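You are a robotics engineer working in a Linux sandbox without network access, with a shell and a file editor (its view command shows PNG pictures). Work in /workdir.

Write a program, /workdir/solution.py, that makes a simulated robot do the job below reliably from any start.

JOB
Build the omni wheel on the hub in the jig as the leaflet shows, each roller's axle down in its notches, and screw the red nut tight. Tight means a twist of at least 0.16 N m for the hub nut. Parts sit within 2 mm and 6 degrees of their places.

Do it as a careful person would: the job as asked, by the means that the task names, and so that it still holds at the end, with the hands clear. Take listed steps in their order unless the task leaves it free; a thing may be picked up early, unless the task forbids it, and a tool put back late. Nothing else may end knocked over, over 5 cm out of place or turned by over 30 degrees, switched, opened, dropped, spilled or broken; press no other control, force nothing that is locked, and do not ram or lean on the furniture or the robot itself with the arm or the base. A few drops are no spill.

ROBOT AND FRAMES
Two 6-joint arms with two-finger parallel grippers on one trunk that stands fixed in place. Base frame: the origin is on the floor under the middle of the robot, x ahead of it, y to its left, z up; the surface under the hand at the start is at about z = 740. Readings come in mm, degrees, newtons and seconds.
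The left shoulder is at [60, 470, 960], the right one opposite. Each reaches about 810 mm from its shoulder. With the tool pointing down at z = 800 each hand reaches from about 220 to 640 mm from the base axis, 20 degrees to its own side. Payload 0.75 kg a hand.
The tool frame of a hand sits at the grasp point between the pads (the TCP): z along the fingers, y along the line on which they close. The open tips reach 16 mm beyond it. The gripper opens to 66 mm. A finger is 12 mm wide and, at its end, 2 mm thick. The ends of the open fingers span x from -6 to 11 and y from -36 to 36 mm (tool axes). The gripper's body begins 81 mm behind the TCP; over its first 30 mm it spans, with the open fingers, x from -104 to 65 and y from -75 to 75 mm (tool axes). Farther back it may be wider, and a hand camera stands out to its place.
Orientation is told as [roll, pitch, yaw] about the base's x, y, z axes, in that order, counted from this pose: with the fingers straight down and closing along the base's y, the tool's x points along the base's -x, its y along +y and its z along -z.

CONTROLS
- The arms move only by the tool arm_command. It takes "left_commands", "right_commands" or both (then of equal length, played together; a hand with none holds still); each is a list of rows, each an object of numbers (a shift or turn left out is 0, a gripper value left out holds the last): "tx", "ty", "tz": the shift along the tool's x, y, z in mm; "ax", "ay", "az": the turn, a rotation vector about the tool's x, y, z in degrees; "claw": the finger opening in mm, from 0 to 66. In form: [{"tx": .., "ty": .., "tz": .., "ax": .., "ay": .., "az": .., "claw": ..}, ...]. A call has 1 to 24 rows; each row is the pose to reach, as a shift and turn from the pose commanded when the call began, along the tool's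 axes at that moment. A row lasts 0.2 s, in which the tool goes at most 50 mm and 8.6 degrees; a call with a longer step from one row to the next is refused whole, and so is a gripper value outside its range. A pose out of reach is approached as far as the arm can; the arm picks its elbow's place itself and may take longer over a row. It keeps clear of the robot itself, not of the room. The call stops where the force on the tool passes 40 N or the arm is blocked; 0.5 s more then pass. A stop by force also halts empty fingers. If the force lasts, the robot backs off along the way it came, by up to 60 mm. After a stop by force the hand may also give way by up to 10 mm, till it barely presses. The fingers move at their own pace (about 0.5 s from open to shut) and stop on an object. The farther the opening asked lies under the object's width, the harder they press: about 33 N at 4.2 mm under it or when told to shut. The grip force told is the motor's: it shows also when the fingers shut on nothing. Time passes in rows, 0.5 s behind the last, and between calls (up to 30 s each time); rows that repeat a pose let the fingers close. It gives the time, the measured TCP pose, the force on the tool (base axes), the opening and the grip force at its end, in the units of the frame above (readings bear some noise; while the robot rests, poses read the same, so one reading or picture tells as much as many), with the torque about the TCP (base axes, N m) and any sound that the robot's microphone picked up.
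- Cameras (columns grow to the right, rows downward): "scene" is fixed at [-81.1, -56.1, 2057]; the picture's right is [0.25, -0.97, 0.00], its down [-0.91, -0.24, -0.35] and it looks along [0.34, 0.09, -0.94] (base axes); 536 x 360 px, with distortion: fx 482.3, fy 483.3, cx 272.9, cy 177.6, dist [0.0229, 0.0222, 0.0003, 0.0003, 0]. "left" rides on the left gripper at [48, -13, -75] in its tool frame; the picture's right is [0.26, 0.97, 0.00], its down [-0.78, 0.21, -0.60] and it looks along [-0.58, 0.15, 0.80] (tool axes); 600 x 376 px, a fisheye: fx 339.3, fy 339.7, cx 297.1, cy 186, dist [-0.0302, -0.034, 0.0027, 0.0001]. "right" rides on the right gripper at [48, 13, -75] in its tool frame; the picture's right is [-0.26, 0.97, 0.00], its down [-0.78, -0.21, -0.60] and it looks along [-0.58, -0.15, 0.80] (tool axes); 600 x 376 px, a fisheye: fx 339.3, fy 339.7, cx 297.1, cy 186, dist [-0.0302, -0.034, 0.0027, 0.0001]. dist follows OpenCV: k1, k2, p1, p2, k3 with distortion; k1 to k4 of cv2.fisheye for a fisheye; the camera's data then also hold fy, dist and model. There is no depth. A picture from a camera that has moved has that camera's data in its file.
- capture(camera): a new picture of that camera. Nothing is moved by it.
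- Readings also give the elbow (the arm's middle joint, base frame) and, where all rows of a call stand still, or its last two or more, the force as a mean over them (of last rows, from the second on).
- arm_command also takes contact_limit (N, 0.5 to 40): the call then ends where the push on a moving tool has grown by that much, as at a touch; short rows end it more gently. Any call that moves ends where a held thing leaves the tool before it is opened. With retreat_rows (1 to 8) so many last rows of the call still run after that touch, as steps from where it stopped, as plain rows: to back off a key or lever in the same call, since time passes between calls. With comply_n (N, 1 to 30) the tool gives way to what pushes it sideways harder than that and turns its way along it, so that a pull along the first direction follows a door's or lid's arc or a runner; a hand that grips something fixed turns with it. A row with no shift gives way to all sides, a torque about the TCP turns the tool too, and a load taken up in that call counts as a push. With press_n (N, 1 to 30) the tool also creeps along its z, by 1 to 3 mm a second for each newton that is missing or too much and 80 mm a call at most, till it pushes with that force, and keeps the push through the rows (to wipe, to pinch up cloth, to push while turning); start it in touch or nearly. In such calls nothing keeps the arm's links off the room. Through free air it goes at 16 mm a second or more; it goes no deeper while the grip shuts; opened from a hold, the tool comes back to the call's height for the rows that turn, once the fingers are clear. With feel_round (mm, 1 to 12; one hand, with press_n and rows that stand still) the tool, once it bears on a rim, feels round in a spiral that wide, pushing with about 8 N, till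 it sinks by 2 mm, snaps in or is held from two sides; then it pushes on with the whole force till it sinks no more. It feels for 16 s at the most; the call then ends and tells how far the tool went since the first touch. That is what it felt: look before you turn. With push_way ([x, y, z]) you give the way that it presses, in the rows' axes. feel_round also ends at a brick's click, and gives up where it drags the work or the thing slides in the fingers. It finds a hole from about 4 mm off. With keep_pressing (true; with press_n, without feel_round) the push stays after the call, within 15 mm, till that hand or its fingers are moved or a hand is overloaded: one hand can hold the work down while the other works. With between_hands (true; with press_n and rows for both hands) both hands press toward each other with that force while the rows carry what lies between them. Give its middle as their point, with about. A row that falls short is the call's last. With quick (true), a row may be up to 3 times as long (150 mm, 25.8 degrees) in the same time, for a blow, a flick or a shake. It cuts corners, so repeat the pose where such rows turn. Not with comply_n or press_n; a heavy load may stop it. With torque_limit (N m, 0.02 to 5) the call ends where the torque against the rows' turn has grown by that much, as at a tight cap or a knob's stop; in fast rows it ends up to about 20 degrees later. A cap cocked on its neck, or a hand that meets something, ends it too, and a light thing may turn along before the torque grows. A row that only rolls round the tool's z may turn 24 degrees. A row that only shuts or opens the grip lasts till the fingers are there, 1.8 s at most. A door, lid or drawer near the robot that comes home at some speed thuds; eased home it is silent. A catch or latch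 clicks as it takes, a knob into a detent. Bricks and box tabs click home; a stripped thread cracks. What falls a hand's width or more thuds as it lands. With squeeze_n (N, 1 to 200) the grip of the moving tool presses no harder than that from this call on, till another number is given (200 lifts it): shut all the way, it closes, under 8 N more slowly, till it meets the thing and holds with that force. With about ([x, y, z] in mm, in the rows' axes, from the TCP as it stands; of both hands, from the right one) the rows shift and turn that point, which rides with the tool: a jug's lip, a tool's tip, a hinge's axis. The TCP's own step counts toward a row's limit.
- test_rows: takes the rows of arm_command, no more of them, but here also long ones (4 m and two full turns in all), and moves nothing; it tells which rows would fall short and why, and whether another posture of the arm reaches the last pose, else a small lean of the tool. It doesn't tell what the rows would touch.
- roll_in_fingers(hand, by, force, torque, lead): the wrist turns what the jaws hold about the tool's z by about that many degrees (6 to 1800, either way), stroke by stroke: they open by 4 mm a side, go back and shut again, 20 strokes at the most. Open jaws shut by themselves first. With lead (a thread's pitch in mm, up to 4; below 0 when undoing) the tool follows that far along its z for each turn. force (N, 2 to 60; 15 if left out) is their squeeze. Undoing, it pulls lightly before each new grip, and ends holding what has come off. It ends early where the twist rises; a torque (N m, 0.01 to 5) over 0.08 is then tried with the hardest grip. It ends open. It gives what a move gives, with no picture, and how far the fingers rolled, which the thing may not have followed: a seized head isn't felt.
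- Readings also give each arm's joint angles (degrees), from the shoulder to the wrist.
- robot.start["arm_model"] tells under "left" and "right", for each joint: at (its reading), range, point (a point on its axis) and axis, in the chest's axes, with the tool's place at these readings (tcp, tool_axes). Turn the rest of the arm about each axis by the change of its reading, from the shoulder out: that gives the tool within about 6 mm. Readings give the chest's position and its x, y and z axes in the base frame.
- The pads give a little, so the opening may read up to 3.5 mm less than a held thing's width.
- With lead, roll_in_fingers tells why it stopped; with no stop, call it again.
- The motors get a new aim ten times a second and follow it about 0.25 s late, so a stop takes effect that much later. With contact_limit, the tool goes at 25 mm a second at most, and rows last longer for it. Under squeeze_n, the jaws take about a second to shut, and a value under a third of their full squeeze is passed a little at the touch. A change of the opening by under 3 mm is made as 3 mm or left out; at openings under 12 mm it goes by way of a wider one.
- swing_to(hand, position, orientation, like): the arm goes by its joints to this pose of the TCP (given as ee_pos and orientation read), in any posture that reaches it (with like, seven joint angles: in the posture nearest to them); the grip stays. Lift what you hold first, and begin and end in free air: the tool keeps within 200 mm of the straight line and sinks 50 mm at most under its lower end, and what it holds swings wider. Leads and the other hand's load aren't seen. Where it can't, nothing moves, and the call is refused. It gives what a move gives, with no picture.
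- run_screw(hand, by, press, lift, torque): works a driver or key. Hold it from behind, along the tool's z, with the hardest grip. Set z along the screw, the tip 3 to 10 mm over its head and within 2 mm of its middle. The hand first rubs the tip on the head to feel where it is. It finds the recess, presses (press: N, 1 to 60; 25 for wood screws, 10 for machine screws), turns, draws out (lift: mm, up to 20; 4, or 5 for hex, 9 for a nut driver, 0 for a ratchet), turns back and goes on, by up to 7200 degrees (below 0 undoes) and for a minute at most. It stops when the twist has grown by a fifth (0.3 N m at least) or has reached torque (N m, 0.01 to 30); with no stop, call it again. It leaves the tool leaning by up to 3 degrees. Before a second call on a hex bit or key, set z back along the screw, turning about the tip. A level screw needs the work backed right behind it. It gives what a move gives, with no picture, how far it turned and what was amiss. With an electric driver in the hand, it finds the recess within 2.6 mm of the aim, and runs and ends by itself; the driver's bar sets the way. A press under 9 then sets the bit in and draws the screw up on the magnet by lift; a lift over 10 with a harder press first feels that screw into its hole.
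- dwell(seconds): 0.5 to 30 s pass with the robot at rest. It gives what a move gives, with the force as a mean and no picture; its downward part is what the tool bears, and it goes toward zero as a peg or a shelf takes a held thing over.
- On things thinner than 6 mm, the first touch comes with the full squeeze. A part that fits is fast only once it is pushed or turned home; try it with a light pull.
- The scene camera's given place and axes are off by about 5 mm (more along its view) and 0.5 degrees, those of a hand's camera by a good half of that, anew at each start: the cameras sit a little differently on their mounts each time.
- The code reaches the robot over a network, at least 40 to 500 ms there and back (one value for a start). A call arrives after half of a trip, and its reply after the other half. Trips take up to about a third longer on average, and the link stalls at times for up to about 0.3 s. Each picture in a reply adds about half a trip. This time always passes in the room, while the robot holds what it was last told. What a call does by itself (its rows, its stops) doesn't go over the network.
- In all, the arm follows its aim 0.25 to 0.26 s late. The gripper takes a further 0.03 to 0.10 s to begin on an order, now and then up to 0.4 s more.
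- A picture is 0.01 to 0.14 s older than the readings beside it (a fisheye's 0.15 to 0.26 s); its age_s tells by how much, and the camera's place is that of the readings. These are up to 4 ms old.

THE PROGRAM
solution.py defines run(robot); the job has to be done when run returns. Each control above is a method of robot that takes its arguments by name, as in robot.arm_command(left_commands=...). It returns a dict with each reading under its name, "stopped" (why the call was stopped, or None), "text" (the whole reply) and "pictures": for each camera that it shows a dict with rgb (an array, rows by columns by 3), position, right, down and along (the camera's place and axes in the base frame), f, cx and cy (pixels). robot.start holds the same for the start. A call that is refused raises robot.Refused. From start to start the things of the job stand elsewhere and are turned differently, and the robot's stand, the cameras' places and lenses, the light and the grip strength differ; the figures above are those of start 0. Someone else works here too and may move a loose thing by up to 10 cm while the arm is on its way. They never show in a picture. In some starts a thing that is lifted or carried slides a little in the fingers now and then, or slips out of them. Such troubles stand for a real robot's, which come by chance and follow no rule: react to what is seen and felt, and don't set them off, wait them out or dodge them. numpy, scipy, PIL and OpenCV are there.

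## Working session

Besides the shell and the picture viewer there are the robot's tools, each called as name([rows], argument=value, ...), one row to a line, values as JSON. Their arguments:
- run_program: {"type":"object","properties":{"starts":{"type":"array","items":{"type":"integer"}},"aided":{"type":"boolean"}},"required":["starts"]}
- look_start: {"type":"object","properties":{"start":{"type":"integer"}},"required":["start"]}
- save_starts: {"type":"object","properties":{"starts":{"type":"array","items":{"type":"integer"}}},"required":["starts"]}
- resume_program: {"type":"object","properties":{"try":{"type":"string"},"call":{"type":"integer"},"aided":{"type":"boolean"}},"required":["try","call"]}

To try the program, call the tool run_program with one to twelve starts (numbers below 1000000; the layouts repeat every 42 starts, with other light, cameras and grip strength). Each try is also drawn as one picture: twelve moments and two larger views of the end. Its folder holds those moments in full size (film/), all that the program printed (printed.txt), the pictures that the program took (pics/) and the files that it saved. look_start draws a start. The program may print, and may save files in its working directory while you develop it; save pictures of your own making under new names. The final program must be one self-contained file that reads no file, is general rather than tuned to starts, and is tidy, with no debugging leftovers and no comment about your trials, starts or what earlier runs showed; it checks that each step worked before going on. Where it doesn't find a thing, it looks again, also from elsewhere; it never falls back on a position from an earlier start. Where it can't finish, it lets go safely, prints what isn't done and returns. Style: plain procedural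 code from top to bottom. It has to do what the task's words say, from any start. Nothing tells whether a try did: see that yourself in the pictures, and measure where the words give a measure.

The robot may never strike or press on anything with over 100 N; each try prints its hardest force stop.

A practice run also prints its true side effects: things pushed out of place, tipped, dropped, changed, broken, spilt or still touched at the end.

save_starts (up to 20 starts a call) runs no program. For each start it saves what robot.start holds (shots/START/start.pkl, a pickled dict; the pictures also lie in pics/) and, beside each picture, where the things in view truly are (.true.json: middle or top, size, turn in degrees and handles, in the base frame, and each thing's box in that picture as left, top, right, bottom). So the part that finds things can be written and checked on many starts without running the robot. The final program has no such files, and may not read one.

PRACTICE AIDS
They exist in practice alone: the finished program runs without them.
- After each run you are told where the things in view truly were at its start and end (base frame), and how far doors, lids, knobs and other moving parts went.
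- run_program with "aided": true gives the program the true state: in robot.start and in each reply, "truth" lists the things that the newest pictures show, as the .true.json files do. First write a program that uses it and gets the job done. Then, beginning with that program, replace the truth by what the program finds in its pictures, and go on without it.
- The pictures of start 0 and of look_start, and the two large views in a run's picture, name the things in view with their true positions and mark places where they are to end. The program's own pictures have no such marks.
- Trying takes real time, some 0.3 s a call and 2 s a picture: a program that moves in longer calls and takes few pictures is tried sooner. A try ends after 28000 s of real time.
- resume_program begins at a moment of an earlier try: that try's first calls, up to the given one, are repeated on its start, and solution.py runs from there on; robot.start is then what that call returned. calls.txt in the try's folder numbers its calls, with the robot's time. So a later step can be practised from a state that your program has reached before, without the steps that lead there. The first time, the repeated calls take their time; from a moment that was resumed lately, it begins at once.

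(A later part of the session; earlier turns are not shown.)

```bash
cd /workdir && cat src/a_geom.py src/b_parts.py src/c_vision.py
```

```text
"""Builds the omni wheel on the hub in the jig: notched plate, eight rollers, star plate, nut.

The scene camera maps the table. Each part is then measured with a hand camera by fitting its
outline, taken, measured again in the fingers and lowered into place against a fresh measurement
of the wheel. Lengths are in mm, angles in degrees, and poses are 4 x 4 matrices.
"""
from types import SimpleNamespace

import cv2
import numpy as np
from numpy.linalg import inv, norm
from scipy.spatial import ConvexHull
from scipy.spatial.transform import Rotation

TABLE = 740.0
UP = np.array([0.0, 0.0, 1.0])
HANDS = ("left", "right")

job = SimpleNamespace()  # all that is known about the robot and the table during a run


class Trouble(Exception):
    """The job cannot be carried on."""


# ------------------------------------------------------------------ poses and solids

def pose(rotation=np.eye(3), place=(0, 0, 0)):
    frame = np.zeros(np.broadcast_shapes(np.shape(rotation)[:-2], np.shape(place)[:-1]) + (4, 4))
    frame[..., :3, :3], frame[..., :3, 3], frame[..., 3, 3] = rotation, place, 1
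    return frame


def shift(place):
    return pose(place=place)


def spin(axis, degrees):
    angles = np.radians(degrees)
    frame = pose(place=np.zeros(np.shape(angles) + (3,)))
    first, second = {"x": (1, 2), "y": (2, 0), "z": (0, 1)}[axis]
    frame[..., first, first] = frame[..., second, second] = np.cos(angles)
    frame[..., second, first], frame[..., first, second] = np.sin(angles), -np.sin(angles)
    return frame


def turn_between(first, second):
    """The rotation vector, in the outer axes, that turns the first pose into the second."""
    return Rotation.from_matrix(second[:3, :3] @ first[:3, :3].T).as_rotvec(degrees=True)


def turned(frame, vector):
    """The pose turned about its own origin by a rotation vector in the outer axes."""
    return pose(Rotation.from_rotvec(vector, degrees=True).as_matrix() @ frame[:3, :3], frame[:3, 3])


def placed(frame, points):
    offset = frame[..., None, :3, 3] if frame.ndim > 2 else frame[:3, 3]
    return points @ np.swapaxes(frame[..., :3, :3], -1, -2) + offset


def unit(vectors):
    return vectors / (norm(vectors, axis=-1, keepdims=True) + 1e-12)


def grid(*axes):
    return np.stack(np.meshgrid(*axes, indexing="ij"), -1).reshape(-1, len(axes)).astype(float)


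def spread(limit, step):
    return step * np.arange(-int(limit / step), int(limit / step) + 1)


def level(outline, z):
    return np.c_[np.array(outline, float), np.full(len(outline), z)]


def circle(radius, count=32, start=0.0):
    angles = np.radians(start) + np.linspace(0, 2 * np.pi, count, endpoint=False)
    return radius * np.c_[np.cos(angles), np.sin(angles)]


def oblong(x, y):
    return np.array([(x, y), (-x, y), (-x, -y), (x, -y)], float)


def loop(outline, z):
    return level(np.vstack([outline, outline[:1]]), z)


def uprights(outline, low, high):
    return list(np.stack([level(outline, low), level(outline, high)], 1))


def solid(*corners):
    """A convex body as (planes, corners); the planes' values are negative inside it."""
    corners = np.vstack(corners).astype(float)
    return np.unique(ConvexHull(corners).equations.round(5), axis=0), corners


def prism(outline, low, high):
    return solid(level(outline, low), level(outline, high))


def solids_at(frame, solids):
    back = inv(frame)
    return [(planes @ back, placed(frame, corners)) for planes, corners in solids]


def hidden(points, eye, solids, slack):
    """Which points the solids, each shrunk by slack, hide from the eye."""
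    covered = np.zeros(len(points), bool)
    for planes, _ in solids:
        rate = (eye - points) @ planes[:, :3].T + 1e-9
        crossing = -(points @ planes[:, :3].T + planes[:, 3] + slack) / rate
        covered |= np.where(rate < 0, crossing, 0).max(1).clip(0) < np.where(rate > 0, crossing, 1).min(1).clip(None, 1)
    return covered


def clearance(frames, points, solids, enough):
    """For each pose, how far the points that ride on it stay from the solids, up to enough."""
    cloud = placed(frames, points).reshape(-1, 3)
    order = np.argsort(cloud[:, 2])
    x, y, z = cloud[order].T.copy()
    gaps = np.full(len(cloud), float(enough))
    for planes, corners in solids:
        low, high = corners.min(0) - enough, corners.max(0) + enough
        end = np.searchsorted(z, high[2])
        near = order[:end][(x[:end] > low[0]) & (x[:end] < high[0]) & (y[:end] > low[1]) & (y[:end] < high[1])]
        gaps[near] = np.minimum(gaps[near], (planes[:, :3] @ cloud[near].T + planes[:, 3:]).max(0))
    return gaps.reshape(len(frames), len(points)).min(1)


def traced(lines, step=2.0):
    """Points along the polylines, with the direction of the line at each."""
    starts = np.vstack([line[:-1] for line in lines])
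    spans = np.vstack([np.diff(line, axis=0) for line in lines])
    counts = np.maximum(1, np.round(norm(spans, axis=1) / step)).astype(int)
    which = np.repeat(np.arange(len(starts)), counts)
    shares = np.concatenate([(np.arange(count) + 0.5) / count for count in counts])
    return starts[which] + shares[:, None] * spans[which], unit(spans)[which]


# ------------------------------------------------------------------ the parts and the gripper
# The origin of the hub, a plate or the nut is the middle of its underside; a plate's x points
# through a pocket. The origin of a roller is its middle, and its y is the axle.

FLANGE_TOP, SHANK_TOP, STUD_TOP = 31.8, 62.8, 75.7
NOTCHED_HEIGHT, STAR_HEIGHT, NUT_HEIGHT = 14.6, 16.0, 14.5
SEAT = (50.0, 0.0, 11.5)  # the middle of a roller whose axle is down in the notches
BARREL = np.array([(-10.6, 10.25), (-9.85, 11.05), (-7.5, 11.4), (-5, 11.65), (-2.5, 11.8), (0, 11.85),
                   (2.5, 11.8), (5, 11.65), (7.5, 11.4), (9.85, 11.05), (10.6, 10.25)])  # (y, radius)
TIP = 15.3  # the finger tips along the tool's z
TIPS = np.array([3.3, 0.0, TIP])  # the point midway between them, in the tool's axes
TIPS_DOWN = spin("y", 180) @ shift(-TIPS)  # the tool pointing down with that point at the origin


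def part(name, lines, solids, **more):
    edges = traced(lines)
    usual = dict(radius=max((norm(corners[:, :2], axis=1).max() for _, corners in solids), default=0),
                 edges=lambda eye: edges, dark=False, rough=False, lift=0.0, axis=2, least_share=0.5, viewing=80,
                 doubt=(15, 15, 15, 5, 5, 8), doubt_in_hand=(4, 4, 4, 5, 5, 5))
    return SimpleNamespace(name=name, solids=solids, **{**usual, **more})


def boss_grasps(height, yaws):
    """Tool poses that take a round boss of this height by its sides, at several leans."""
    return np.array([shift(UP * (height + 5 * np.sin(np.radians(abs(lean))))) @ spin("z", yaw) @ spin("y", lean) @ TIPS_DOWN
                     for yaw in yaws for lean in range(-45, 50, 5)])


def with_mirror(half):
    """The outline of a plate's arm from its half; the arm's middle lies at 22.5 degrees."""
    half = np.array(half, float)
    return np.vstack([half, (half @ np.array([[1, 1], [1, -1]]) / np.sqrt(2))[::-1]])


def on_arm(x):
    return x, x * np.tan(np.pi / 8)


def make_plate(name, arm_lines, arm_solids, height):
    """A plate from one of its eight arms: a disc with a round boss and a square hole."""
    turns = spin("z", np.arange(0, 360, 45))
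    lines = [placed(turn, line) for turn in turns for line in arm_lines]
    lines += [loop(circle(17), height), loop(circle(17), 3.7), loop(oblong(8.15, 8.15), height)]
    solids = [body for turn in turns for body in solids_at(turn, arm_solids)]
    solids += [prism(circle(40.2, 8, 22.5), 0, 3.7), prism(circle(17, 24), 0, height)]
    grasps = boss_grasps(height - 8.5, range(0, 90, 10))
    return part(name, lines, solids, height=height, twins=turns[::2], bulk=prism(circle(61, 16), 0, height),
                grasps=grasps, widths=np.full(len(grasps), 34.0), yaws=range(0, 90, 5),
                shell=np.vstack([level(circle(radius, 24), z) for radius in (20, 40, 60) for z in (0, height)]))


def make_notched_plate():
    top, side = NOTCHED_HEIGHT, 11.75
    inner = with_mirror([(33.9, side), (46.4, side), on_arm(46.4)])
    outer = with_mirror([on_arm(53.75), (53.75, side), (58.4, side), on_arm(55.5)])
    stop = with_mirror([(48, 17), (52.5, 17), on_arm(52.5)])
    foot = with_mirror([(37.2, side), (58.4, side), on_arm(55.5)])
    floor = with_mirror([(48, side), (52.5, side)])
    pocket = np.array([(37.2, -side), (37.2, side)])
    lines = [loop(inner, top), level(outer, top), level(stop, top), level(foot, 0), level(pocket, 0), level(pocket, 3.7),
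             level(floor[:2], 9.8), level(floor[2:], 9.8), *uprights(outer[[2, 5]], 0, top), *uprights(inner[[0, 5]], 3.7, top)]
    solids = [prism(inner, 0, top), prism(outer[:4], 0, top), prism(outer[4:], 0, top), prism(stop, 0, top),
              prism(np.vstack([inner, outer]), 0, 9.4)]
    return make_plate("notched plate", lines, solids, top)


def make_star_plate():
    arm = with_mirror([(37.2, 12.05), (58.5, 12.05), on_arm(55.45)])
    lines = [level(np.vstack([(37.2, -12.05), arm]), z) for z in (0, 3.85)]
    return make_plate("star plate", lines, [prism(arm, 0, 3.85)], STAR_HEIGHT)


def make_hub():
    base, block, shank, chamfer = oblong(39.8, 49.65), oblong(21.95, 21.95), oblong(8.05, 8.05), oblong(6.1, 6.1)
    lines = [loop(base, 0), loop(base, 4.7), loop(block, 4.7), loop(block, 26), *uprights(block, 4.7, 26),
             loop(circle(23.65), FLANGE_TOP), loop(shank, FLANGE_TOP), loop(shank, 60.2), *uprights(shank, FLANGE_TOP, 60.2),
             loop(chamfer, SHANK_TOP), loop(circle(4.05, 16), STUD_TOP)]
    lines += [loop(circle(3.3, 12) + bolt, 6.9) for bolt in oblong(30.1, 40.2)]
    solids = [prism(base, 0, 4.7), prism(block, 0, 26), prism(circle(23.65, 24), 26, FLANGE_TOP),
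              solid(level(shank, 0), level(shank, 60.2), level(chamfer, SHANK_TOP)),
              solid(level(circle(5, 12), 0), level(circle(5, 12), STUD_TOP - 1), level(circle(4.05, 12), STUD_TOP))]
    return part("hub", lines, solids, least_share=0.45)


def make_nut():
    """A knurled disc on a narrow collar."""
    lines = [loop(circle(16, 64), NUT_HEIGHT), loop(circle(16, 64), 5.1), loop(circle(5.45, 32), NUT_HEIGHT)]
    bulk = prism(circle(16, 24), 0, NUT_HEIGHT)
    grasps = boss_grasps(4.0, [0])
    return part("nut", lines, [prism(circle(16, 32), 5.1, NUT_HEIGHT)], twins=spin("z", np.arange(0, 360, 10)), bulk=bulk,
                grasps=grasps, widths=np.full(len(grasps), 32.0), shell=bulk[1], yaws=[0], viewing=50, least_share=0.55,
                doubt=(15, 15, 15, 3, 3, 0.01), doubt_in_hand=(3, 3, 3, 3, 3, 0.01))


def make_hub_top():
    """What shows of the hub above a plate."""
    shank = oblong(8.05, 8.05)
    lines = [loop(shank, 60.2), *uprights(shank, 46, 60.2), loop(oblong(6.1, 6.1), SHANK_TOP), loop(circle(4.05, 16), STUD_TOP)]
    return part("hub top", lines, make_hub().solids)


def barrel_outline(eye):
    """The silhouette of a roller as the eye sees it: both flanks and the rims of its ends."""
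    y, radius = BARREL[1:-1].T
    bearing, distance = np.arctan2(eye[2], eye[0]), np.hypot(eye[0], eye[2])
    graze = np.arccos(np.clip((radius + np.gradient(radius, y) * (eye[1] - y)) / distance, -1, 1))
    lines = [np.c_[radius * np.cos(bearing + side * graze), y, radius * np.sin(bearing + side * graze)] for side in (1, -1)]
    for end, (rim, shoulder) in ((-1, BARREL[:2]), (1, BARREL[:-3:-1])):
        beyond = end * (eye[1] - rim[0])
        y, radius = shoulder if abs(beyond) > distance else rim
        angles = bearing + np.pi * (beyond > 0) + np.linspace(-1.25, 1.25, 17)
        lines.append(np.c_[radius * np.cos(angles), np.full(17, y), radius * np.sin(angles)])
    return traced(lines, 1.2)


def make_roller():
    def rings(profile, count):
        return np.vstack([level(circle(radius, count), y)[:, [0, 2, 1]] for y, radius in profile])

    body, axle = solid(rings(BARREL[[0, 2, 8, 10]], 16)), solid(rings([(-16.5, 1.5), (16.5, 1.5)], 6))
    across = [spin("z", 90) @ spin("y", lean) @ shift((-lean / 25, 0, -4)) @ TIPS_DOWN for lean in range(-50, 55, 5)]
    slants = np.vstack([(0, 0), grid((45, 70, 110, 135), (-55, -45, -35, -25, 25, 35, 45, 55))])
    rough = [spin("z", yaw) @ spin("y", lean) @ shift((0, 0, -2)) @ TIPS_DOWN for yaw, lean in slants]
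    rolls = spin("y", np.arange(0, 360, 5))
    return part("roller", [axle[1]], [axle, body], edges=barrel_outline, dark=True, lift=12.0, axis=1,
                twins=np.vstack([rolls, rolls @ spin("z", 180)]), bulk=prism(circle(16, 12), -12, 12),
                grasps=np.array(across + rough), rough=np.arange(len(across + rough)) >= len(across),
                widths=np.r_[[24.0] * len(across), 33, [28.5] * (len(rough) - 1)],
                shell=np.vstack([body[1], axle[1]]), yaws=range(0, 180, 12), viewing=50,
                doubt=(15, 15, 15, 3, 0.01, 15), doubt_in_hand=(0.7, 3, 3, 2, 0.01, 1))


def finger_section(opening, side, back):
    """The corners of a finger's cross-section, this far back from its tip."""
    far, near = -1.35 - 0.353 * back, 8.5 + 0.198 * back
    inner, outer = opening / 2 + 0.096 * back, opening / 2 + 1.7 + 0.436 * back
    return level([(far, side * inner), (near, side * inner), (near, side * outer), (far, side * outer)], TIP - back)


def finger_solids(opening):
    """The fingers and their mounts, which hide part of a hand's picture."""
    fingers = [solid(finger_section(opening, side, 0), finger_section(opening, side, 96)) for side in (1, -1)]
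    mounts = [prism(oblong(25, 12) + (2, side * (opening / 2 + 18)), -81, -47) for side in (1, -1)]
    return fingers + mounts


def finger_edges(opening):
    """The edges of the fingers that the hand's own camera sees."""
    lines = []
    for side in (1, -1):
        def edge(corner, *backs):
            return np.array([finger_section(opening, side, back)[corner] for back in backs])
        lines += [finger_section(opening, side, 0)[:2], edge(0, 1.5, 45), edge(1, 10, 30), edge(2, 2, 28)]
    return part("fingers", lines, [])


def gripper_points(opening):
    """Points on the fingers, the body and the camera, for keeping them clear of things."""
    backs = (0, 1.5, 3, 5, 7.5, 10, 14, 19, 25, 32, 40, 50, 62, 78)
    sections = [finger_section(opening, side, back) for side in (1, -1) for back in backs]
    fingers = [traced([np.vstack([section, section[:1]])], 6 + (TIP - section[0, 2]) / 8)[0] for section in sections]
    body = grid(np.linspace(-104, 65, 5), np.linspace(-75, 75, 5), [-81])
    return np.vstack(sections + fingers + [body, level(oblong(16, 28) + (48, 0), -64)])


HUB, HUB_TOP, NOTCHED, STAR = make_hub(), make_hub_top(), make_notched_plate(), make_star_plate()
NUT, ROLLER = make_nut(), make_roller()


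# ------------------------------------------------------------------ finding outlines in pictures

def camera_pose(picture):
    axes = np.c_[picture["right"], picture["down"], picture["along"]]
    return pose(Rotation.from_matrix(axes).as_matrix(), picture["position"])


def make_view(picture, camera, blockers=()):
    """A picture with the pose of its camera and the solids that are in its way."""
    rgb = picture["rgb"].astype(np.float32)
    return SimpleNamespace(lens=picture, camera=camera, rgb=rgb, smooth=cv2.GaussianBlur(rgb, (0, 0), 0.7),
                           blockers=list(blockers))


def project(view, points):
    lens, k = view.lens, view.lens["dist"]
    x, y, z = np.moveaxis(placed(inv(view.camera), points), -1, 0)
    off_axis = np.hypot(x, y) + 1e-9
    angle = np.minimum(np.arctan2(off_axis, z), 1.3)
    if lens["model"] == "fisheye":
        scale = angle * np.polyval([k[3], k[2], k[1], k[0], 1], angle ** 2) / off_axis
    else:
        scale = np.tan(angle) * np.polyval([k[4], k[1], k[0], 1], np.minimum(np.tan(angle) ** 2, 1)) / off_axis
    return np.stack([lens["cx"] + lens["f"] * scale * x, lens["cy"] + lens["fy"] * scale * y], -1)


def sampled(image, pixels):
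    pixels = pixels.astype(np.float32)
    return cv2.remap(image, pixels[..., 0], pixels[..., 1], cv2.INTER_LINEAR)


def visible_edges(view, model, frame, blockers):
    """The model's edge points that show in the view, their pixels, and the edges' normals there."""
    eye = view.camera[:3, 3]
    points, tangents = model.edges(placed(inv(frame), eye))
    world = placed(frame, points)
    pixels = project(view, world)
    normals = unit(project(view, placed(frame, points + 0.1 * tangents)) - pixels)[:, ::-1] * (1, -1)
    if model.dark:
        normals *= np.sign(((pixels - project(view, frame[:3, 3])) * normals).sum(1))[:, None]
    keep = np.flatnonzero((pixels > 5).all(1) & (pixels < np.array(view.rgb.shape[1::-1]) - 6).all(1))
    keep = keep[~hidden(world[keep], eye, view.blockers, -1.2)]
    keep = keep[~hidden(world[keep], eye, blockers, -0.4)]
    keep = keep[~hidden(world[keep], eye, solids_at(frame, model.solids), 0.5 if model.dark else 0.15)]
    return points[keep], pixels[keep], normals[keep]


def nearest_edges(view, pixels, normals, reach, dark):
    """How far along each normal the picture has an edge, and whether it has one within reach."""
    steps = spread(reach + 1, 0.5)
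    line = pixels[:, None] + steps[:, None] * normals[:, None]
    along = (normals[:, ::-1] * (1, -1))[:, None]
    colours = sum(sampled(view.smooth, line + side * along) for side in (-1, 0, 1)) / 3
    change = colours[:, 2:] - colours[:, :-2]
    slope = change.sum(2).clip(0) / np.sqrt(3) if dark else norm(change, axis=2)
    strength = slope / np.sqrt(4 * colours[:, 1:-1].mean(2) + 32)
    before, here, after = slope[:, :-2], slope[:, 1:-1], slope[:, 2:]
    peaks = np.where((here >= before) & (here >= after), strength[:, 1:-1], 0)
    steps = steps[2:-2]
    best = np.arange(len(pixels)), (np.sqrt(peaks.clip(0, 1)) * np.exp(-0.5 * (steps / reach) ** 2)).argmax(1)
    between = 0.25 * (before - after)[best] / np.minimum((before - 2 * here + after)[best], -1e-6)
    return steps[best[1]] + between.clip(-0.25, 0.25), peaks[best] > 0.18


def fit(view, model, guess, blockers, doubt, reaches=(6, 4, 3, 2, 2)):
    """Moves the guessed pose until the model's edges lie on the picture's.

    doubt tells how far the guess may be off, along and about its own axes. The result holds the
    pose, the number of edge points that agree with the picture and their share of those in view.
    """
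    def moved(values):
        return guess @ pose(Rotation.from_rotvec(values[3:], degrees=True).as_matrix(), values[:3])

    values, pull = np.zeros(6), np.diag(1 / np.square(np.array(doubt, float)))
    for reach in reaches:
        points, pixels, normals = visible_edges(view, model, moved(values), blockers)
        if len(points) < 10:
            return SimpleNamespace(pose=guess, count=0, share=0.0)
        offsets, found = nearest_edges(view, pixels, normals, reach, model.dark)
        slopes = np.stack([((project(view, placed(moved(values + 0.01 * axis), points)) - pixels) * normals).sum(1) / 0.01
                           for axis in np.eye(6)], 1)
        change = np.zeros(6)
        for scale in np.geomspace(reach / 2, reach / 5, 6):
            weights = found / (1 + ((slopes @ change - offsets) / scale) ** 2)
            change = np.linalg.solve(slopes.T * weights @ slopes + pull, slopes.T @ (weights * offsets) - pull @ values)
        values = values + change
    agree = found & (abs(slopes @ change - offsets) < 0.8)
    return SimpleNamespace(pose=moved(values), count=int(agree.sum()), share=float(agree.mean()))


def edge_directions(image, dark, blur):
    """A complex picture of the edges' directions; doubled angles unless the dark side counts."""
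    tone = cv2.GaussianBlur(np.sqrt(image + 8), (0, 0), 0.8)
    slope = (cv2.Sobel(tone, cv2.CV_32F, 1, 0) + 1j * cv2.Sobel(tone, cv2.CV_32F, 0, 1)) / 8
    if dark:
        field = slope.sum(2) / (abs(slope.sum(2)) + 0.8)
    else:
        field = (slope ** 2).sum(2) / ((abs(slope) ** 2).sum(2) + 0.03)
    return cv2.GaussianBlur(np.dstack([field.real, field.imag]).astype(np.float32), (0, 0), blur)


def search(view, model, guesses, shifts, blockers, doubt, tries=4, blur=2.0):
    """Slides each guessed pose over the shifts, fits the most promising ones and gives the best."""
    field = edge_directions(view.rgb, model.dark, blur)
    ranked = []
    for guess in guesses:
        points, _, normals = visible_edges(view, model, guess, blockers)
        if len(points) < 10:
            continue
        some = slice(None, None, 1 + len(points) // 200)
        way = (normals[some] @ (1, 1j)) ** (1 if model.dark else 2)
        met = sampled(field, project(view, placed(guess, points[some]) + shifts[:, None]))
        scores = (met[..., 0] * way.real + met[..., 1] * way.imag).mean(1)
        for _ in range(2):
            best = shifts[scores.argmax()]
            ranked.append((scores.max(), shift(best) @ guess))
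            scores[norm((shifts - best)[:, :2], axis=1) < 6] = -1
    ranked.sort(key=lambda entry: -entry[0])
    fits = [fit(view, model, frame, blockers, doubt, (3 * blur, 6, 4, 3, 2, 2)) for _, frame in ranked[:tries]]
    return max(fits, key=lambda result: result.share * result.count ** 0.3,
               default=SimpleNamespace(pose=guesses[0], count=0, share=0.0))
```

```bash
cd /workdir && cat src/d_survey.py src/e_motion.py src/f_plan.py
```

```text
# ------------------------------------------------------------------ the map of the table

CELL = 2.0
MAP_X, MAP_Y = np.arange(140, 900, CELL), np.arange(-660, 660, CELL)
MAP = grid(MAP_X, MAP_Y).reshape(len(MAP_X), len(MAP_Y), 2)


def from_above(view, height):
    """The picture spread out on the map at this height, in units of the table top's colour."""
    top = sampled(view.rgb, project(view, np.dstack([MAP, np.full(MAP.shape[:2], TABLE + height)])))
    middle = top[(abs(MAP[..., 0] - 470) < 150) & (abs(MAP[..., 1]) < 300)] + 1
    middle = np.log(middle[middle.mean(1) > 0.5 * np.percentile(middle.mean(1), 80)])
    tints = (middle - middle.mean(1, keepdims=True))[::20]
    commonest = tints[(norm(tints[:, None] - tints[::4], axis=2) < 0.02).sum(1).argmax()]
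    usual = np.exp(np.median(middle[norm(middle - middle.mean(1, keepdims=True) - commonest, axis=1) < 0.03], 0))
    return top / usual


def colours_of(top):
    """Masks for the colours that tell the things on the table apart."""
    light = top.mean(2)
    red, green, blue = np.moveaxis(top, 2, 0) / (3 * light + 0.05)
    yellow = (green - blue > 0.2) & (red - green < 0.2)
    return SimpleNamespace(blue=blue - red > 0.17, yellow=yellow, red=(red - green > 0.27) & ~yellow,
                           dark=(light < 0.42) & (np.ptp(top, axis=2) < 0.17),
                           tan=(red - blue > 0.11) & (red - green < 0.15) & ~yellow & (light > 0.5),
                           white=top.min(2) > 1.13, grey=(abs(red - blue) < 0.06) & (light > 0.55) & (light < 1.2))


def share_within(mask, inner, outer):
    """For each cell, the mean of the mask over a ring around it."""
    radius = np.hypot(*np.meshgrid(*[spread(outer, CELL)] * 2))
    ring = ((radius >= inner) & (radius <= outer)).astype(np.float32)
    return cv2.filter2D(mask.astype(np.float32), -1, ring / ring.sum())


def peaks_of(scores, least, apart, count):
    scores, found = cv2.GaussianBlur(scores.astype(np.float32), (0, 0), 1), []
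    while len(found) < count and scores.max() > least:
        found.append(MAP[np.unravel_index(scores.argmax(), scores.shape)])
        scores[norm(MAP - found[-1], axis=2) < apart] = 0
    return found


def large_patches(mask, trim, share=1.0):
    """The connected parts of the mask that have this share of the largest one's size; thin bits do not count."""
    brush = cv2.getStructuringElement(cv2.MORPH_ELLIPSE, (int(trim / CELL) | 1,) * 2)
    labels = cv2.connectedComponents(cv2.morphologyEx(mask.astype(np.uint8), cv2.MORPH_OPEN, brush))[1]
    sizes = np.bincount(labels.ravel(), minlength=2)
    return (labels > 0) & (sizes[labels] >= share * sizes[1:].max())


def filled_hull(mask):
    filled = np.zeros(mask.shape, np.uint8)
    if mask.any():
        cv2.fillConvexPoly(filled, cv2.convexHull(cv2.findNonZero(mask.astype(np.uint8))), 1)
    return filled > 0


def leaflet_solids(sheet):
    """The leaflet as a wedge that stands on the sheet's near edge and leans back."""
    outline = cv2.approxPolyDP(cv2.convexHull(MAP[sheet].astype(np.float32)), 6, True)[:, 0].astype(float)
    sides = [side for side in zip(outline, np.roll(outline, 1, 0)) if abs(side[0][1] - side[1][1]) > 200]
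    if not sides:
        return []
    foot = np.array(min(sides, key=lambda side: side[0][0] + side[1][0]))
    back = unit(foot[0] - foot[1])[::-1] * (1, -1)
    back *= np.sign(back[0])
    return [solid(level(foot, TABLE), level(foot + 200 * back, TABLE), level(foot + 115 * back, TABLE + 270))]


def map_table(view):
    """Notes the bare table top, the parts board and the leaflet; gives the area where parts may lie."""
    colours = colours_of(from_above(view, 3))
    sheet = filled_hull(large_patches(colours.white & (MAP[..., 0] > 450), 8))
    area = filled_hull(large_patches(colours.grey & ~sheet, 24, 0.15)) & ~sheet
    board = large_patches(colours_of(from_above(view, 9)).tan & area, 16)
    job.board = []
    if board.sum() * CELL ** 2 > 12000:
        job.board = [prism(cv2.boxPoints(cv2.minAreaRect(MAP[board].astype(np.float32))), TABLE - 20, TABLE + 9)]
    job.fixtures = [prism(oblong(900, 900), TABLE - 200, TABLE)] + job.board + (leaflet_solids(sheet) if sheet.any() else [])
    job.room = CELL * cv2.distanceTransform((colours.grey & area).astype(np.uint8), cv2.DIST_L2, 5)
    return area


def floor_under(place):
    on_board = any((planes @ (*place[:2], TABLE, 1)).max() < 0 for planes, _ in job.board)
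    return TABLE + 9 * on_board


def spot_hubs(view, area):
    """Poses at which the scene picture may show the hub, the likeliest first."""
    top = from_above(view, 20)
    colours = colours_of(top)
    other = colours.blue | colours.yellow | colours.red | colours.dark | ~area
    detail = np.minimum(norm(np.gradient(top.mean(2)), axis=0), 0.06) / 0.06
    scores = share_within(detail, 0, 34) - 2 * share_within(other, 0, 38)
    fits = [search(view, HUB, shift((*place, TABLE)) @ spin("z", np.arange(0, 180, 7.5)), grid(spread(24, 2), spread(24, 2), [0]),
                   [], (10, 10, 0.5, 0.2, 0.2, 10), tries=2, blur=0.8) for place in peaks_of(scores, 0.1, 60, 4)]
    return [result.pose for result in sorted(fits, key=lambda result: -result.share)]


def spot_parts(view, area):
    """The loose parts that the scene picture seems to show, as (model, place), the likeliest first."""
    low, high = colours_of(from_above(view, 6)), colours_of(from_above(view, 12))
    plain = low.grey | low.tan
    nearness = np.interp(norm(MAP - job.hub.pose[:2, 3], axis=2), (370, 420, 700), (1, 0.6, 0.4))
    spotted = []
    for model, mask, inner, outer, count in ((NOTCHED, low.blue, 48, 68, 2), (STAR, low.yellow, 48, 68, 2),
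                                             (NUT, low.red, 15, 24, 3), (ROLLER, high.dark, 11, 24, 11)):
        around = share_within(plain, outer, outer + 8)
        scores = (share_within(mask, 0, inner) - 0.5 * share_within(mask, outer, outer + 8)) * (around > 0.4) * area * nearness
        spotted += [(model, np.r_[place, floor_under(place) + model.lift]) for place in peaks_of(scores, 0.3, 1.8 * inner, count)]
    return spotted


# ------------------------------------------------------------------ moving the arms
# Each arm has three poses: its aim (what the motors are told), its reading, and its true pose,
# which is the reading corrected by what the hand's camera last saw of the hub or the wheel.

SHOULDERS = {"left": np.array([60.0, 470.0, 960.0]), "right": np.array([60.0, -470.0, 960.0])}
UPPER_ARM, FOREARM, HAND_LENGTH = 305.94, 300.0, 199.7
FINGERS_DOWN = np.diag([-1.0, 1.0, -1.0])


def tool_at(hand, joints):
    """The tool's pose for waist, shoulder, elbow, and the wrist's roll, pitch and roll."""
    waist, shoulder, elbow, roll, pitch, twist = np.moveaxis(np.asarray(joints, float), -1, 0)
    return (shift(SHOULDERS[hand]) @ spin("z", waist) @ spin("y", shoulder) @ shift(UP * UPPER_ARM) @ spin("y", elbow)
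            @ shift(UP * FOREARM) @ spin("z", roll) @ spin("y", pitch) @ spin("z", twist) @ shift(UP * HAND_LENGTH))


def joints_for(hand, tool, straightest=0.0):
    """The joints that give the tool's pose; out of reach, the elbow stays at its straightest."""
    x, y, z = np.moveaxis(tool[..., :3, 3] - HAND_LENGTH * tool[..., :3, 2] - SHOULDERS[hand], -1, 0)
    bend = (x * x + y * y + z * z - UPPER_ARM ** 2 - FOREARM ** 2) / (2 * UPPER_ARM * FOREARM)
    elbow = np.arccos(np.clip(bend, -1, np.cos(np.radians(straightest))))
    shoulder = np.arctan2(np.hypot(x, y), z) - np.arctan2(FOREARM * np.sin(elbow), UPPER_ARM + FOREARM * np.cos(elbow))
    waist, shoulder, elbow = np.degrees([np.arctan2(y, x), shoulder, elbow])
    wrist = spin("y", -shoulder - elbow) @ spin("z", -waist) @ tool
    angles = np.degrees([np.arctan2(wrist[..., 1, 2], wrist[..., 0, 2]), np.arccos(wrist[..., 2, 2].clip(-1, 1)),
                         np.arctan2(wrist[..., 2, 1], -wrist[..., 2, 0])])
    return np.stack([waist, shoulder, elbow, *angles], -1)


def as_true(hand, reading):
    arm = job.arms[hand]
    return pose(arm.turn @ reading[..., :3, :3], reading[..., :3, 3] + arm.offset)


def as_read(hand, true):
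    arm = job.arms[hand]
    return pose(arm.turn.T @ true[..., :3, :3], true[..., :3, 3] - arm.offset)


def tool_now(hand):
    return as_true(hand, job.arms[hand].reading)


def note_readings(reply):
    for hand, arm in job.arms.items():
        angles = Rotation.from_euler("xyz", reply[hand + "_orientation"], degrees=True)
        arm.reading = pose(angles.as_matrix() @ FINGERS_DOWN, reply[hand + "_ee_pos"])
        arm.opening, arm.force = reply[hand + "_gripper_width"], np.array(reply[hand + "_force"])
    return reply


def with_sag(hand, joints, rising):
    """The aim at which the soft arm comes to these joints; its shoulder lags most while it rises."""
    reach = norm((tool_at(hand, joints)[:3, 3] - SHOULDERS[hand])[:2])
    shoulder = 0.15 + 0.0035 * reach if rising else 0.0006 * reach
    return tool_at(hand, joints - np.array([0, shoulder, 0.5, 0, 0, 0]))


def swing(hand, aim):
    """Moves by the joints in free air; this also fixes the aim that later rows count from."""
    angles = Rotation.from_matrix(aim[:3, :3] @ FINGERS_DOWN).as_euler("xyz", degrees=True)
    note_readings(job.robot.swing_to(hand=hand, position=aim[:3, 3].tolist(), orientation=angles.tolist()))
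    job.arms[hand].aim = aim


def stay(hand):
    """Sets the aim to where the arm is, which lets go of any push."""
    swing(hand, with_sag(hand, joints_for(hand, job.arms[hand].reading, 12), False))


def send(hand, aims, claw=None, **options):
    """Plays the aims as rows and tells whether they ran to their end."""
    arm = job.arms[hand]
    path, last = [], arm.aim
    for aim in aims:
        step, turn = aim[:3, 3] - last[:3, 3], turn_between(last, aim)
        count = max(1, int(np.ceil(max(norm(step) / 45, norm(turn) / 7))))
        path += [shift(step * share) @ turned(last, turn * share) for share in np.arange(1, count + 1) / count]
        last = aim
    for first in range(0, len(path), 16):
        rows = []
        for aim in path[first:first + 16]:
            change = inv(arm.aim) @ aim
            values = np.r_[change[:3, 3], Rotation.from_matrix(change[:3, :3]).as_rotvec(degrees=True)]
            rows.append(dict(zip(("tx", "ty", "tz", "ax", "ay", "az"), values.tolist())))
            if claw is not None:
                rows[-1]["claw"] = float(claw)
        reply = note_readings(job.robot.arm_command(**{hand + "_commands": rows}, **options))
        arm.aim, arm.stopped = aim, reply["stopped"] or ""
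        if reply["stopped"] or "out of reach" in reply["text"]:
            stay(hand)
            return False
    return True


def follow(hand, path, claw=None, **options):
    """Takes the tool through true poses, allowing for the arm's sag."""
    joints = joints_for(hand, np.array([job.arms[hand].reading, *as_read(hand, np.array(path))]), 13)
    rising = np.diff(joints[:, 1]) < -0.05
    job.arms[hand].sway = 0
    return send(hand, [with_sag(hand, *step) for step in zip(joints[1:], rising)], claw, **options)


def move_straight(hand, step, claw=None):
    """A straight move that begins gently, for leaving a tight place."""
    shares = np.linspace(0, 1, 3 + int(norm(step) / 8))[1:] ** 1.5
    return follow(hand, shift(shares[:, None] * step) @ tool_now(hand), claw)


def nudge(hand, step):
    """Shifts the aim by a small step without turning it; a sideways reversal first takes up the waist's friction."""
    arm = job.arms[hand]
    sideways = np.cross(UP, arm.reading[:3, 3] - SHOULDERS[hand])
    sway = step @ unit(sideways)
    if abs(sway) > 0.25:
        step = step + (np.sign(sway) - arm.sway) * 0.0017 * sideways
        arm.sway = np.sign(sway)
    return send(hand, [shift(step) @ arm.aim])


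def obstacles(but=None, give=0.0):
    """The solids of everything on the table; loose rollers, which can be pushed aside, count as smaller by give."""
    things = [thing for thing in job.things if thing is not but and all(thing is not arm.held for arm in job.arms.values())]
    return job.fixtures + [(planes + (0, 0, 0, give * (thing.model is ROLLER and not thing.fitted)), corners) for thing in things
                           for planes, corners in solids_at(thing.pose, thing.model.solids if thing.measured else [thing.model.bulk])]


def travel(hand, goal, claw=None):
    """Goes to a true pose over whatever is in the way, no higher than needed, and arrives from above."""
    arm = job.arms[hand]
    start = tool_now(hand)
    ends = joints_for(hand, np.array([arm.reading, as_read(hand, goal)]), 13)
    count = 4 * int(np.ceil(max(abs(ends[1] - ends[0]) / (3.2, 4, 7, 6.5, 6.5, 6.5)) + 1e-3))
    path = as_true(hand, tool_at(hand, np.linspace(*ends, count + 1)))
    path[:, 2, 3] = np.linspace(start[2, 3], goal[2, 3], count + 1)

    points = np.vstack([gripper_points(opening) for opening in {arm.opening, claw or arm.opening}])
    if arm.held:
        points = np.vstack([points, placed(arm.in_hand, arm.held.model.shell)])
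    lifts = np.arange(0, 200, 10)
    gaps = clearance((shift(lifts[:, None, None] * UP) @ path).reshape(-1, 4, 4), points, obstacles(), 18).reshape(len(lifts), -1)
    run = np.r_[0, np.cumsum(norm(np.diff(placed(path, points[::10]), axis=0), axis=2).max(1))]
    wanted = np.minimum(np.minimum(gaps[0, 0] + 0.4 * run, gaps[0, -1] + 0.4 * (run[-1] - run)), 17) - 0.5
    needed = lifts[(gaps < wanted).sum(0).clip(None, len(lifts) - 1)]
    needed = (needed - 0.7 * (abs(run - run[:, None]) - 25).clip(0)).max(1)

    route = shift(needed[:, None] * UP) @ path
    route = [*route[0 if needed[0] > 3 else 4:-1:4], shift(UP * max(needed[-1], 9)) @ goal, shift(UP * 4) @ goal, goal, goal]
    arm.parked = False
    return follow(hand, route, claw)


def park_pose(hand, waist=45):
    return tool_at(hand, (waist if hand == "left" else -waist, -25, 120, 0, 85, 0))


def park(hand):
    """Takes the hand up and aside, out of the other's way and out of the scene camera's view."""
    if not job.arms[hand].parked:
        travel(hand, as_true(hand, park_pose(hand)))
        job.arms[hand].parked = True


def use(hand):
    park("left" if hand == "right" else "right")


def lead_point(hand):
    """Where the origin of the hand's load is; with no load, the point between the finger tips."""
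    arm = job.arms[hand]
    return placed(tool_now(hand), arm.in_hand[:3, 3] if arm.held else TIPS)


def glide(hand, goal, way, until, stride=3.5, steer=0.6, push=6, watch=None):
    """Steps the lead point along the way toward its goal, until it is that far short of it.

    Each step corrects the drift across the way, toward and away from the shoulder only gently, as
    the elbow jumps when it reverses. A point that is held up is pushed with some newtons and then
    relieved. watch is called after each step. The result is how far short it ended.
    """
    arm = job.arms[hand]
    outward = unit((goal - SHOULDERS[hand]) * (1, 1, 0))
    lag, free = 0.0, max(arm.force[2], 3)
    for _ in range(30):
        here = lead_point(hand)
        short = (goal - here) @ way
        if short < until + 0.8 or lag > 3 + push or lag > 3 and arm.force[2] > free + push:
            break
        step = min(stride, short - until)
        across = steer * (goal - here - short * way)
        across -= (across @ outward - np.clip(across @ outward, -0.3 * step, 0.3 * step)) * outward
        if not nudge(hand, step * way + across):
            lag = 0.0
            break
        lag = max(0.0, lag + step + (here - lead_point(hand)) @ way)
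        if watch:
            watch(hand)
    if lag > 6 or lag > 3 and arm.force[2] > free + 3:
        nudge(hand, -lag * way)
    return float((goal - lead_point(hand)) @ way)


def set_claw(hand, opening, **options):
    send(hand, [job.arms[hand].aim], opening, **options)


# ------------------------------------------------------------------ choosing grasps

SPARES = np.array([18.0, 12.0, 6.0])  # how much wider than a part the fingers may open,
SPARE_COSTS = np.array([0.0, 0.7, 3.0])  # and what each choice costs
STROKE_STEP = 6  # degrees between the poses of a stroke that turns the nut


def posture_costs(hand, tools):
    """How awkward each true pose is for the arm; infinite where it cannot take it."""
    _, shoulder, elbow, roll, pitch, twist = joints_for(hand, as_read(hand, tools)).T
    lean = np.degrees(np.arccos(-tools[:, 2, 2].clip(-1, 1)))
    costs = ((lean / 20) ** 2 + ((42 - elbow).clip(0) / 10) ** 2 + ((35 - pitch).clip(0) / 8) ** 2 + (twist / 170) ** 2
             + ((abs(twist) - 150).clip(0) / 10) ** 2)
    possible = (elbow > 16) & (shoulder < 79) & (pitch > 15) & (pitch < 120) & (abs(roll) < 110) & (abs(twist) < 168) & (lean < 60)
    return np.where(possible, costs, np.inf)


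def solids_around(thing, frame):
    """What the fingers have to keep clear of while they hold the thing at frame; for a plate, all of it but its boss."""
    return obstacles(thing, thing.give) + (solids_at(frame, thing.model.solids[:-1]) if thing.model in (NOTCHED, STAR) else [])


def grasp_options(hand, thing, frame, grasps=None):
    """For each grasp of the thing at frame: its cost, the best of the equivalent tool poses, and how wide to open."""
    model, solids = thing.model, solids_around(thing, frame)
    grasps, widths = (model.grasps, model.widths) if grasps is None else (grasps, np.array([job.arms[hand].opening + 1]))
    tools = frame @ model.twins @ grasps[:, None]
    posture = posture_costs(hand, tools.reshape(-1, 4, 4)).reshape(tools.shape[:2])
    gaps = np.zeros(posture.shape + (len(SPARES),))
    for width in np.unique(widths):
        which = np.isfinite(posture) & (widths == width)[:, None]
        gaps[which] = clearance(tools[which], gripper_points(width), solids, 4)[:, None]
        which &= gaps[..., 0] > 0.3
        for index, spare in enumerate(SPARES):
            gaps[which, index] = clearance(tools[which], gripper_points(width + spare), solids, 4).clip(None, gaps[which, index])
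    costs = posture[..., None] + np.where(gaps > 0.3, 0.4 * (4 - gaps) ** 2, np.inf) + SPARE_COSTS
    twin, spare = np.divmod(costs.reshape(len(grasps), -1).argmin(1), len(SPARES))
    each = np.arange(len(grasps))
    return costs[each, twin, spare], tools[each, twin], widths + SPARES[spare]


def place_options(hand, thing, frame, grasps=None):
    """Costs and tool poses for letting go of the thing just over frame."""
    costs, tools, _ = grasp_options(hand, thing, shift(UP * 3) @ frame, grasps)
    return costs, shift(UP * -3) @ tools


def make_plan(cost, hand, picks, places, seat):
    index = (picks[0] + places[0]).argmin()
    return SimpleNamespace(cost=cost + picks[0][index] + places[0][index], hand=hand, pick=picks[1][index],
                           opening=picks[2][index], grasp=index, place=places[1][index], seat=seat)


def free_spots(thing):
    """Poses on the bare table, between the two arms, at which the thing could be put down."""
    model, room = thing.model, job.room
    for other in job.things:
        if other is not thing:
            room = np.minimum(room, norm(MAP - other.pose[:2, 3], axis=2) - other.model.radius)
    scores = (room > model.radius + 8) * (1 + np.minimum(room - model.radius, 30) / 30 - norm(MAP - (330, 0), axis=2) / 500)
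    return [shift((*spot, TABLE + model.lift)) @ spin("z", yaw) for spot in peaks_of(scores, 0.05, 50, 5) for yaw in model.yaws[::4]]


def plan_relay(thing, picks, seats):
    """The best way to put the thing down at a place from which a hand can take it on to one of the seats."""
    best = SimpleNamespace(cost=np.inf)
    for frame in free_spots(thing):
        onward = {hand: grasp_options(hand, thing, frame)[0] for hand in HANDS}
        rest = min((onward[hand] + seat.options[hand][0]).min() - seat.urgency for seat in seats for hand in HANDS)
        for hand in HANDS:
            if rest + picks[hand][0].min() < best.cost:
                plan = make_plan(rest, hand, picks[hand], place_options(hand, thing, frame), None)
                plan.spot = frame
                best = min(best, plan, key=lambda option: option.cost)
    return best


def plan_move(thing, seats):
    """The best way to bring the thing to one of the seats; if no hand can well do it in one go, its first leg.

    A plan without a seat puts the thing down on the table.
    """
    picks = {hand: grasp_options(hand, thing, thing.pose) for hand in HANDS}
    direct = min((make_plan(0.7 * job.arms[hand].parked - seat.urgency, hand, picks[hand], seat.options[hand], seat)
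                  for seat in seats for hand in HANDS), key=lambda plan: plan.cost)
    if direct.cost < 9 + 10 * thing.moves:
        return direct
    relay = plan_relay(thing, picks, seats)
    return relay if relay.cost + 4 + 10 * thing.moves < direct.cost else direct


def stroke_options(hand, seat, grasps):
    """For each grasp of the nut at the seat, the cost and the tool poses of its best clockwise stroke.

    A good stroke begins in an easy posture and runs on for long.
    """
    tools = seat @ spin("z", -np.arange(0, 720, STROKE_STEP)) @ grasps[:, None]
    posture = posture_costs(hand, tools.reshape(-1, 4, 4))
    posture[clearance(tools.reshape(-1, 4, 4), gripper_points(50), job.fixtures, 15) < 12] = np.inf
    posture = posture.reshape(tools.shape[:2])
    ahead = np.zeros(posture.shape, int)
    for index in range(ahead.shape[1] - 2, -1, -1):
        ahead[:, index] = (ahead[:, index + 1] + 1) * (posture[:, index + 1] < 7.5)
    costs = np.where(ahead > 4, 0.6 * posture + 400 / (STROKE_STEP * ahead + 1), np.inf)
    return costs.min(1), [poses[first:first + count[first] + 1] for poses, count, first in zip(tools, ahead, costs.argmin(1))]


def make_seat(thing, frame):
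    """A place on the wheel with each hand's options for it; the harder it is, the more urgent."""
    if thing.model is NUT:
        options = {hand: stroke_options(hand, frame, NUT.grasps) for hand in HANDS}
    else:
        options = {hand: place_options(hand, thing, frame) for hand in HANDS}
    for costs, _ in options.values():
        costs[thing.model.rough] = np.inf
    least = min(costs.min() for costs, _ in options.values())
    return SimpleNamespace(pose=frame, options=options, urgency=1.2 * least if np.isfinite(least) else 0.0)


def viewpoint(hand, place, distance):
    """An easy tool pose from which the hand's camera sees the place, this far beyond the finger tips."""
    leans = spin("z", np.arange(0, 360, 15))[:, None] @ spin("y", np.arange(0, 55, 5)) @ spin("z", -np.arange(0, 360, 15))[:, None]
    tools = (shift(place) @ leans.reshape(-1, 1, 4, 4) @ spin("z", np.arange(0, 360, 30)) @ TIPS_DOWN
             @ shift((0.2 * distance - 5, 0, -distance))).reshape(-1, 4, 4)
    costs = posture_costs(hand, tools) + (tools[:, 2, 0] + 0.2) * 2
    best = np.argsort(costs)[:150]
    costs = costs[best] + (25 - clearance(tools[best], gripper_points(50), obstacles(), 25))
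    return costs.min(), tools[best[costs.argmin()]]
```

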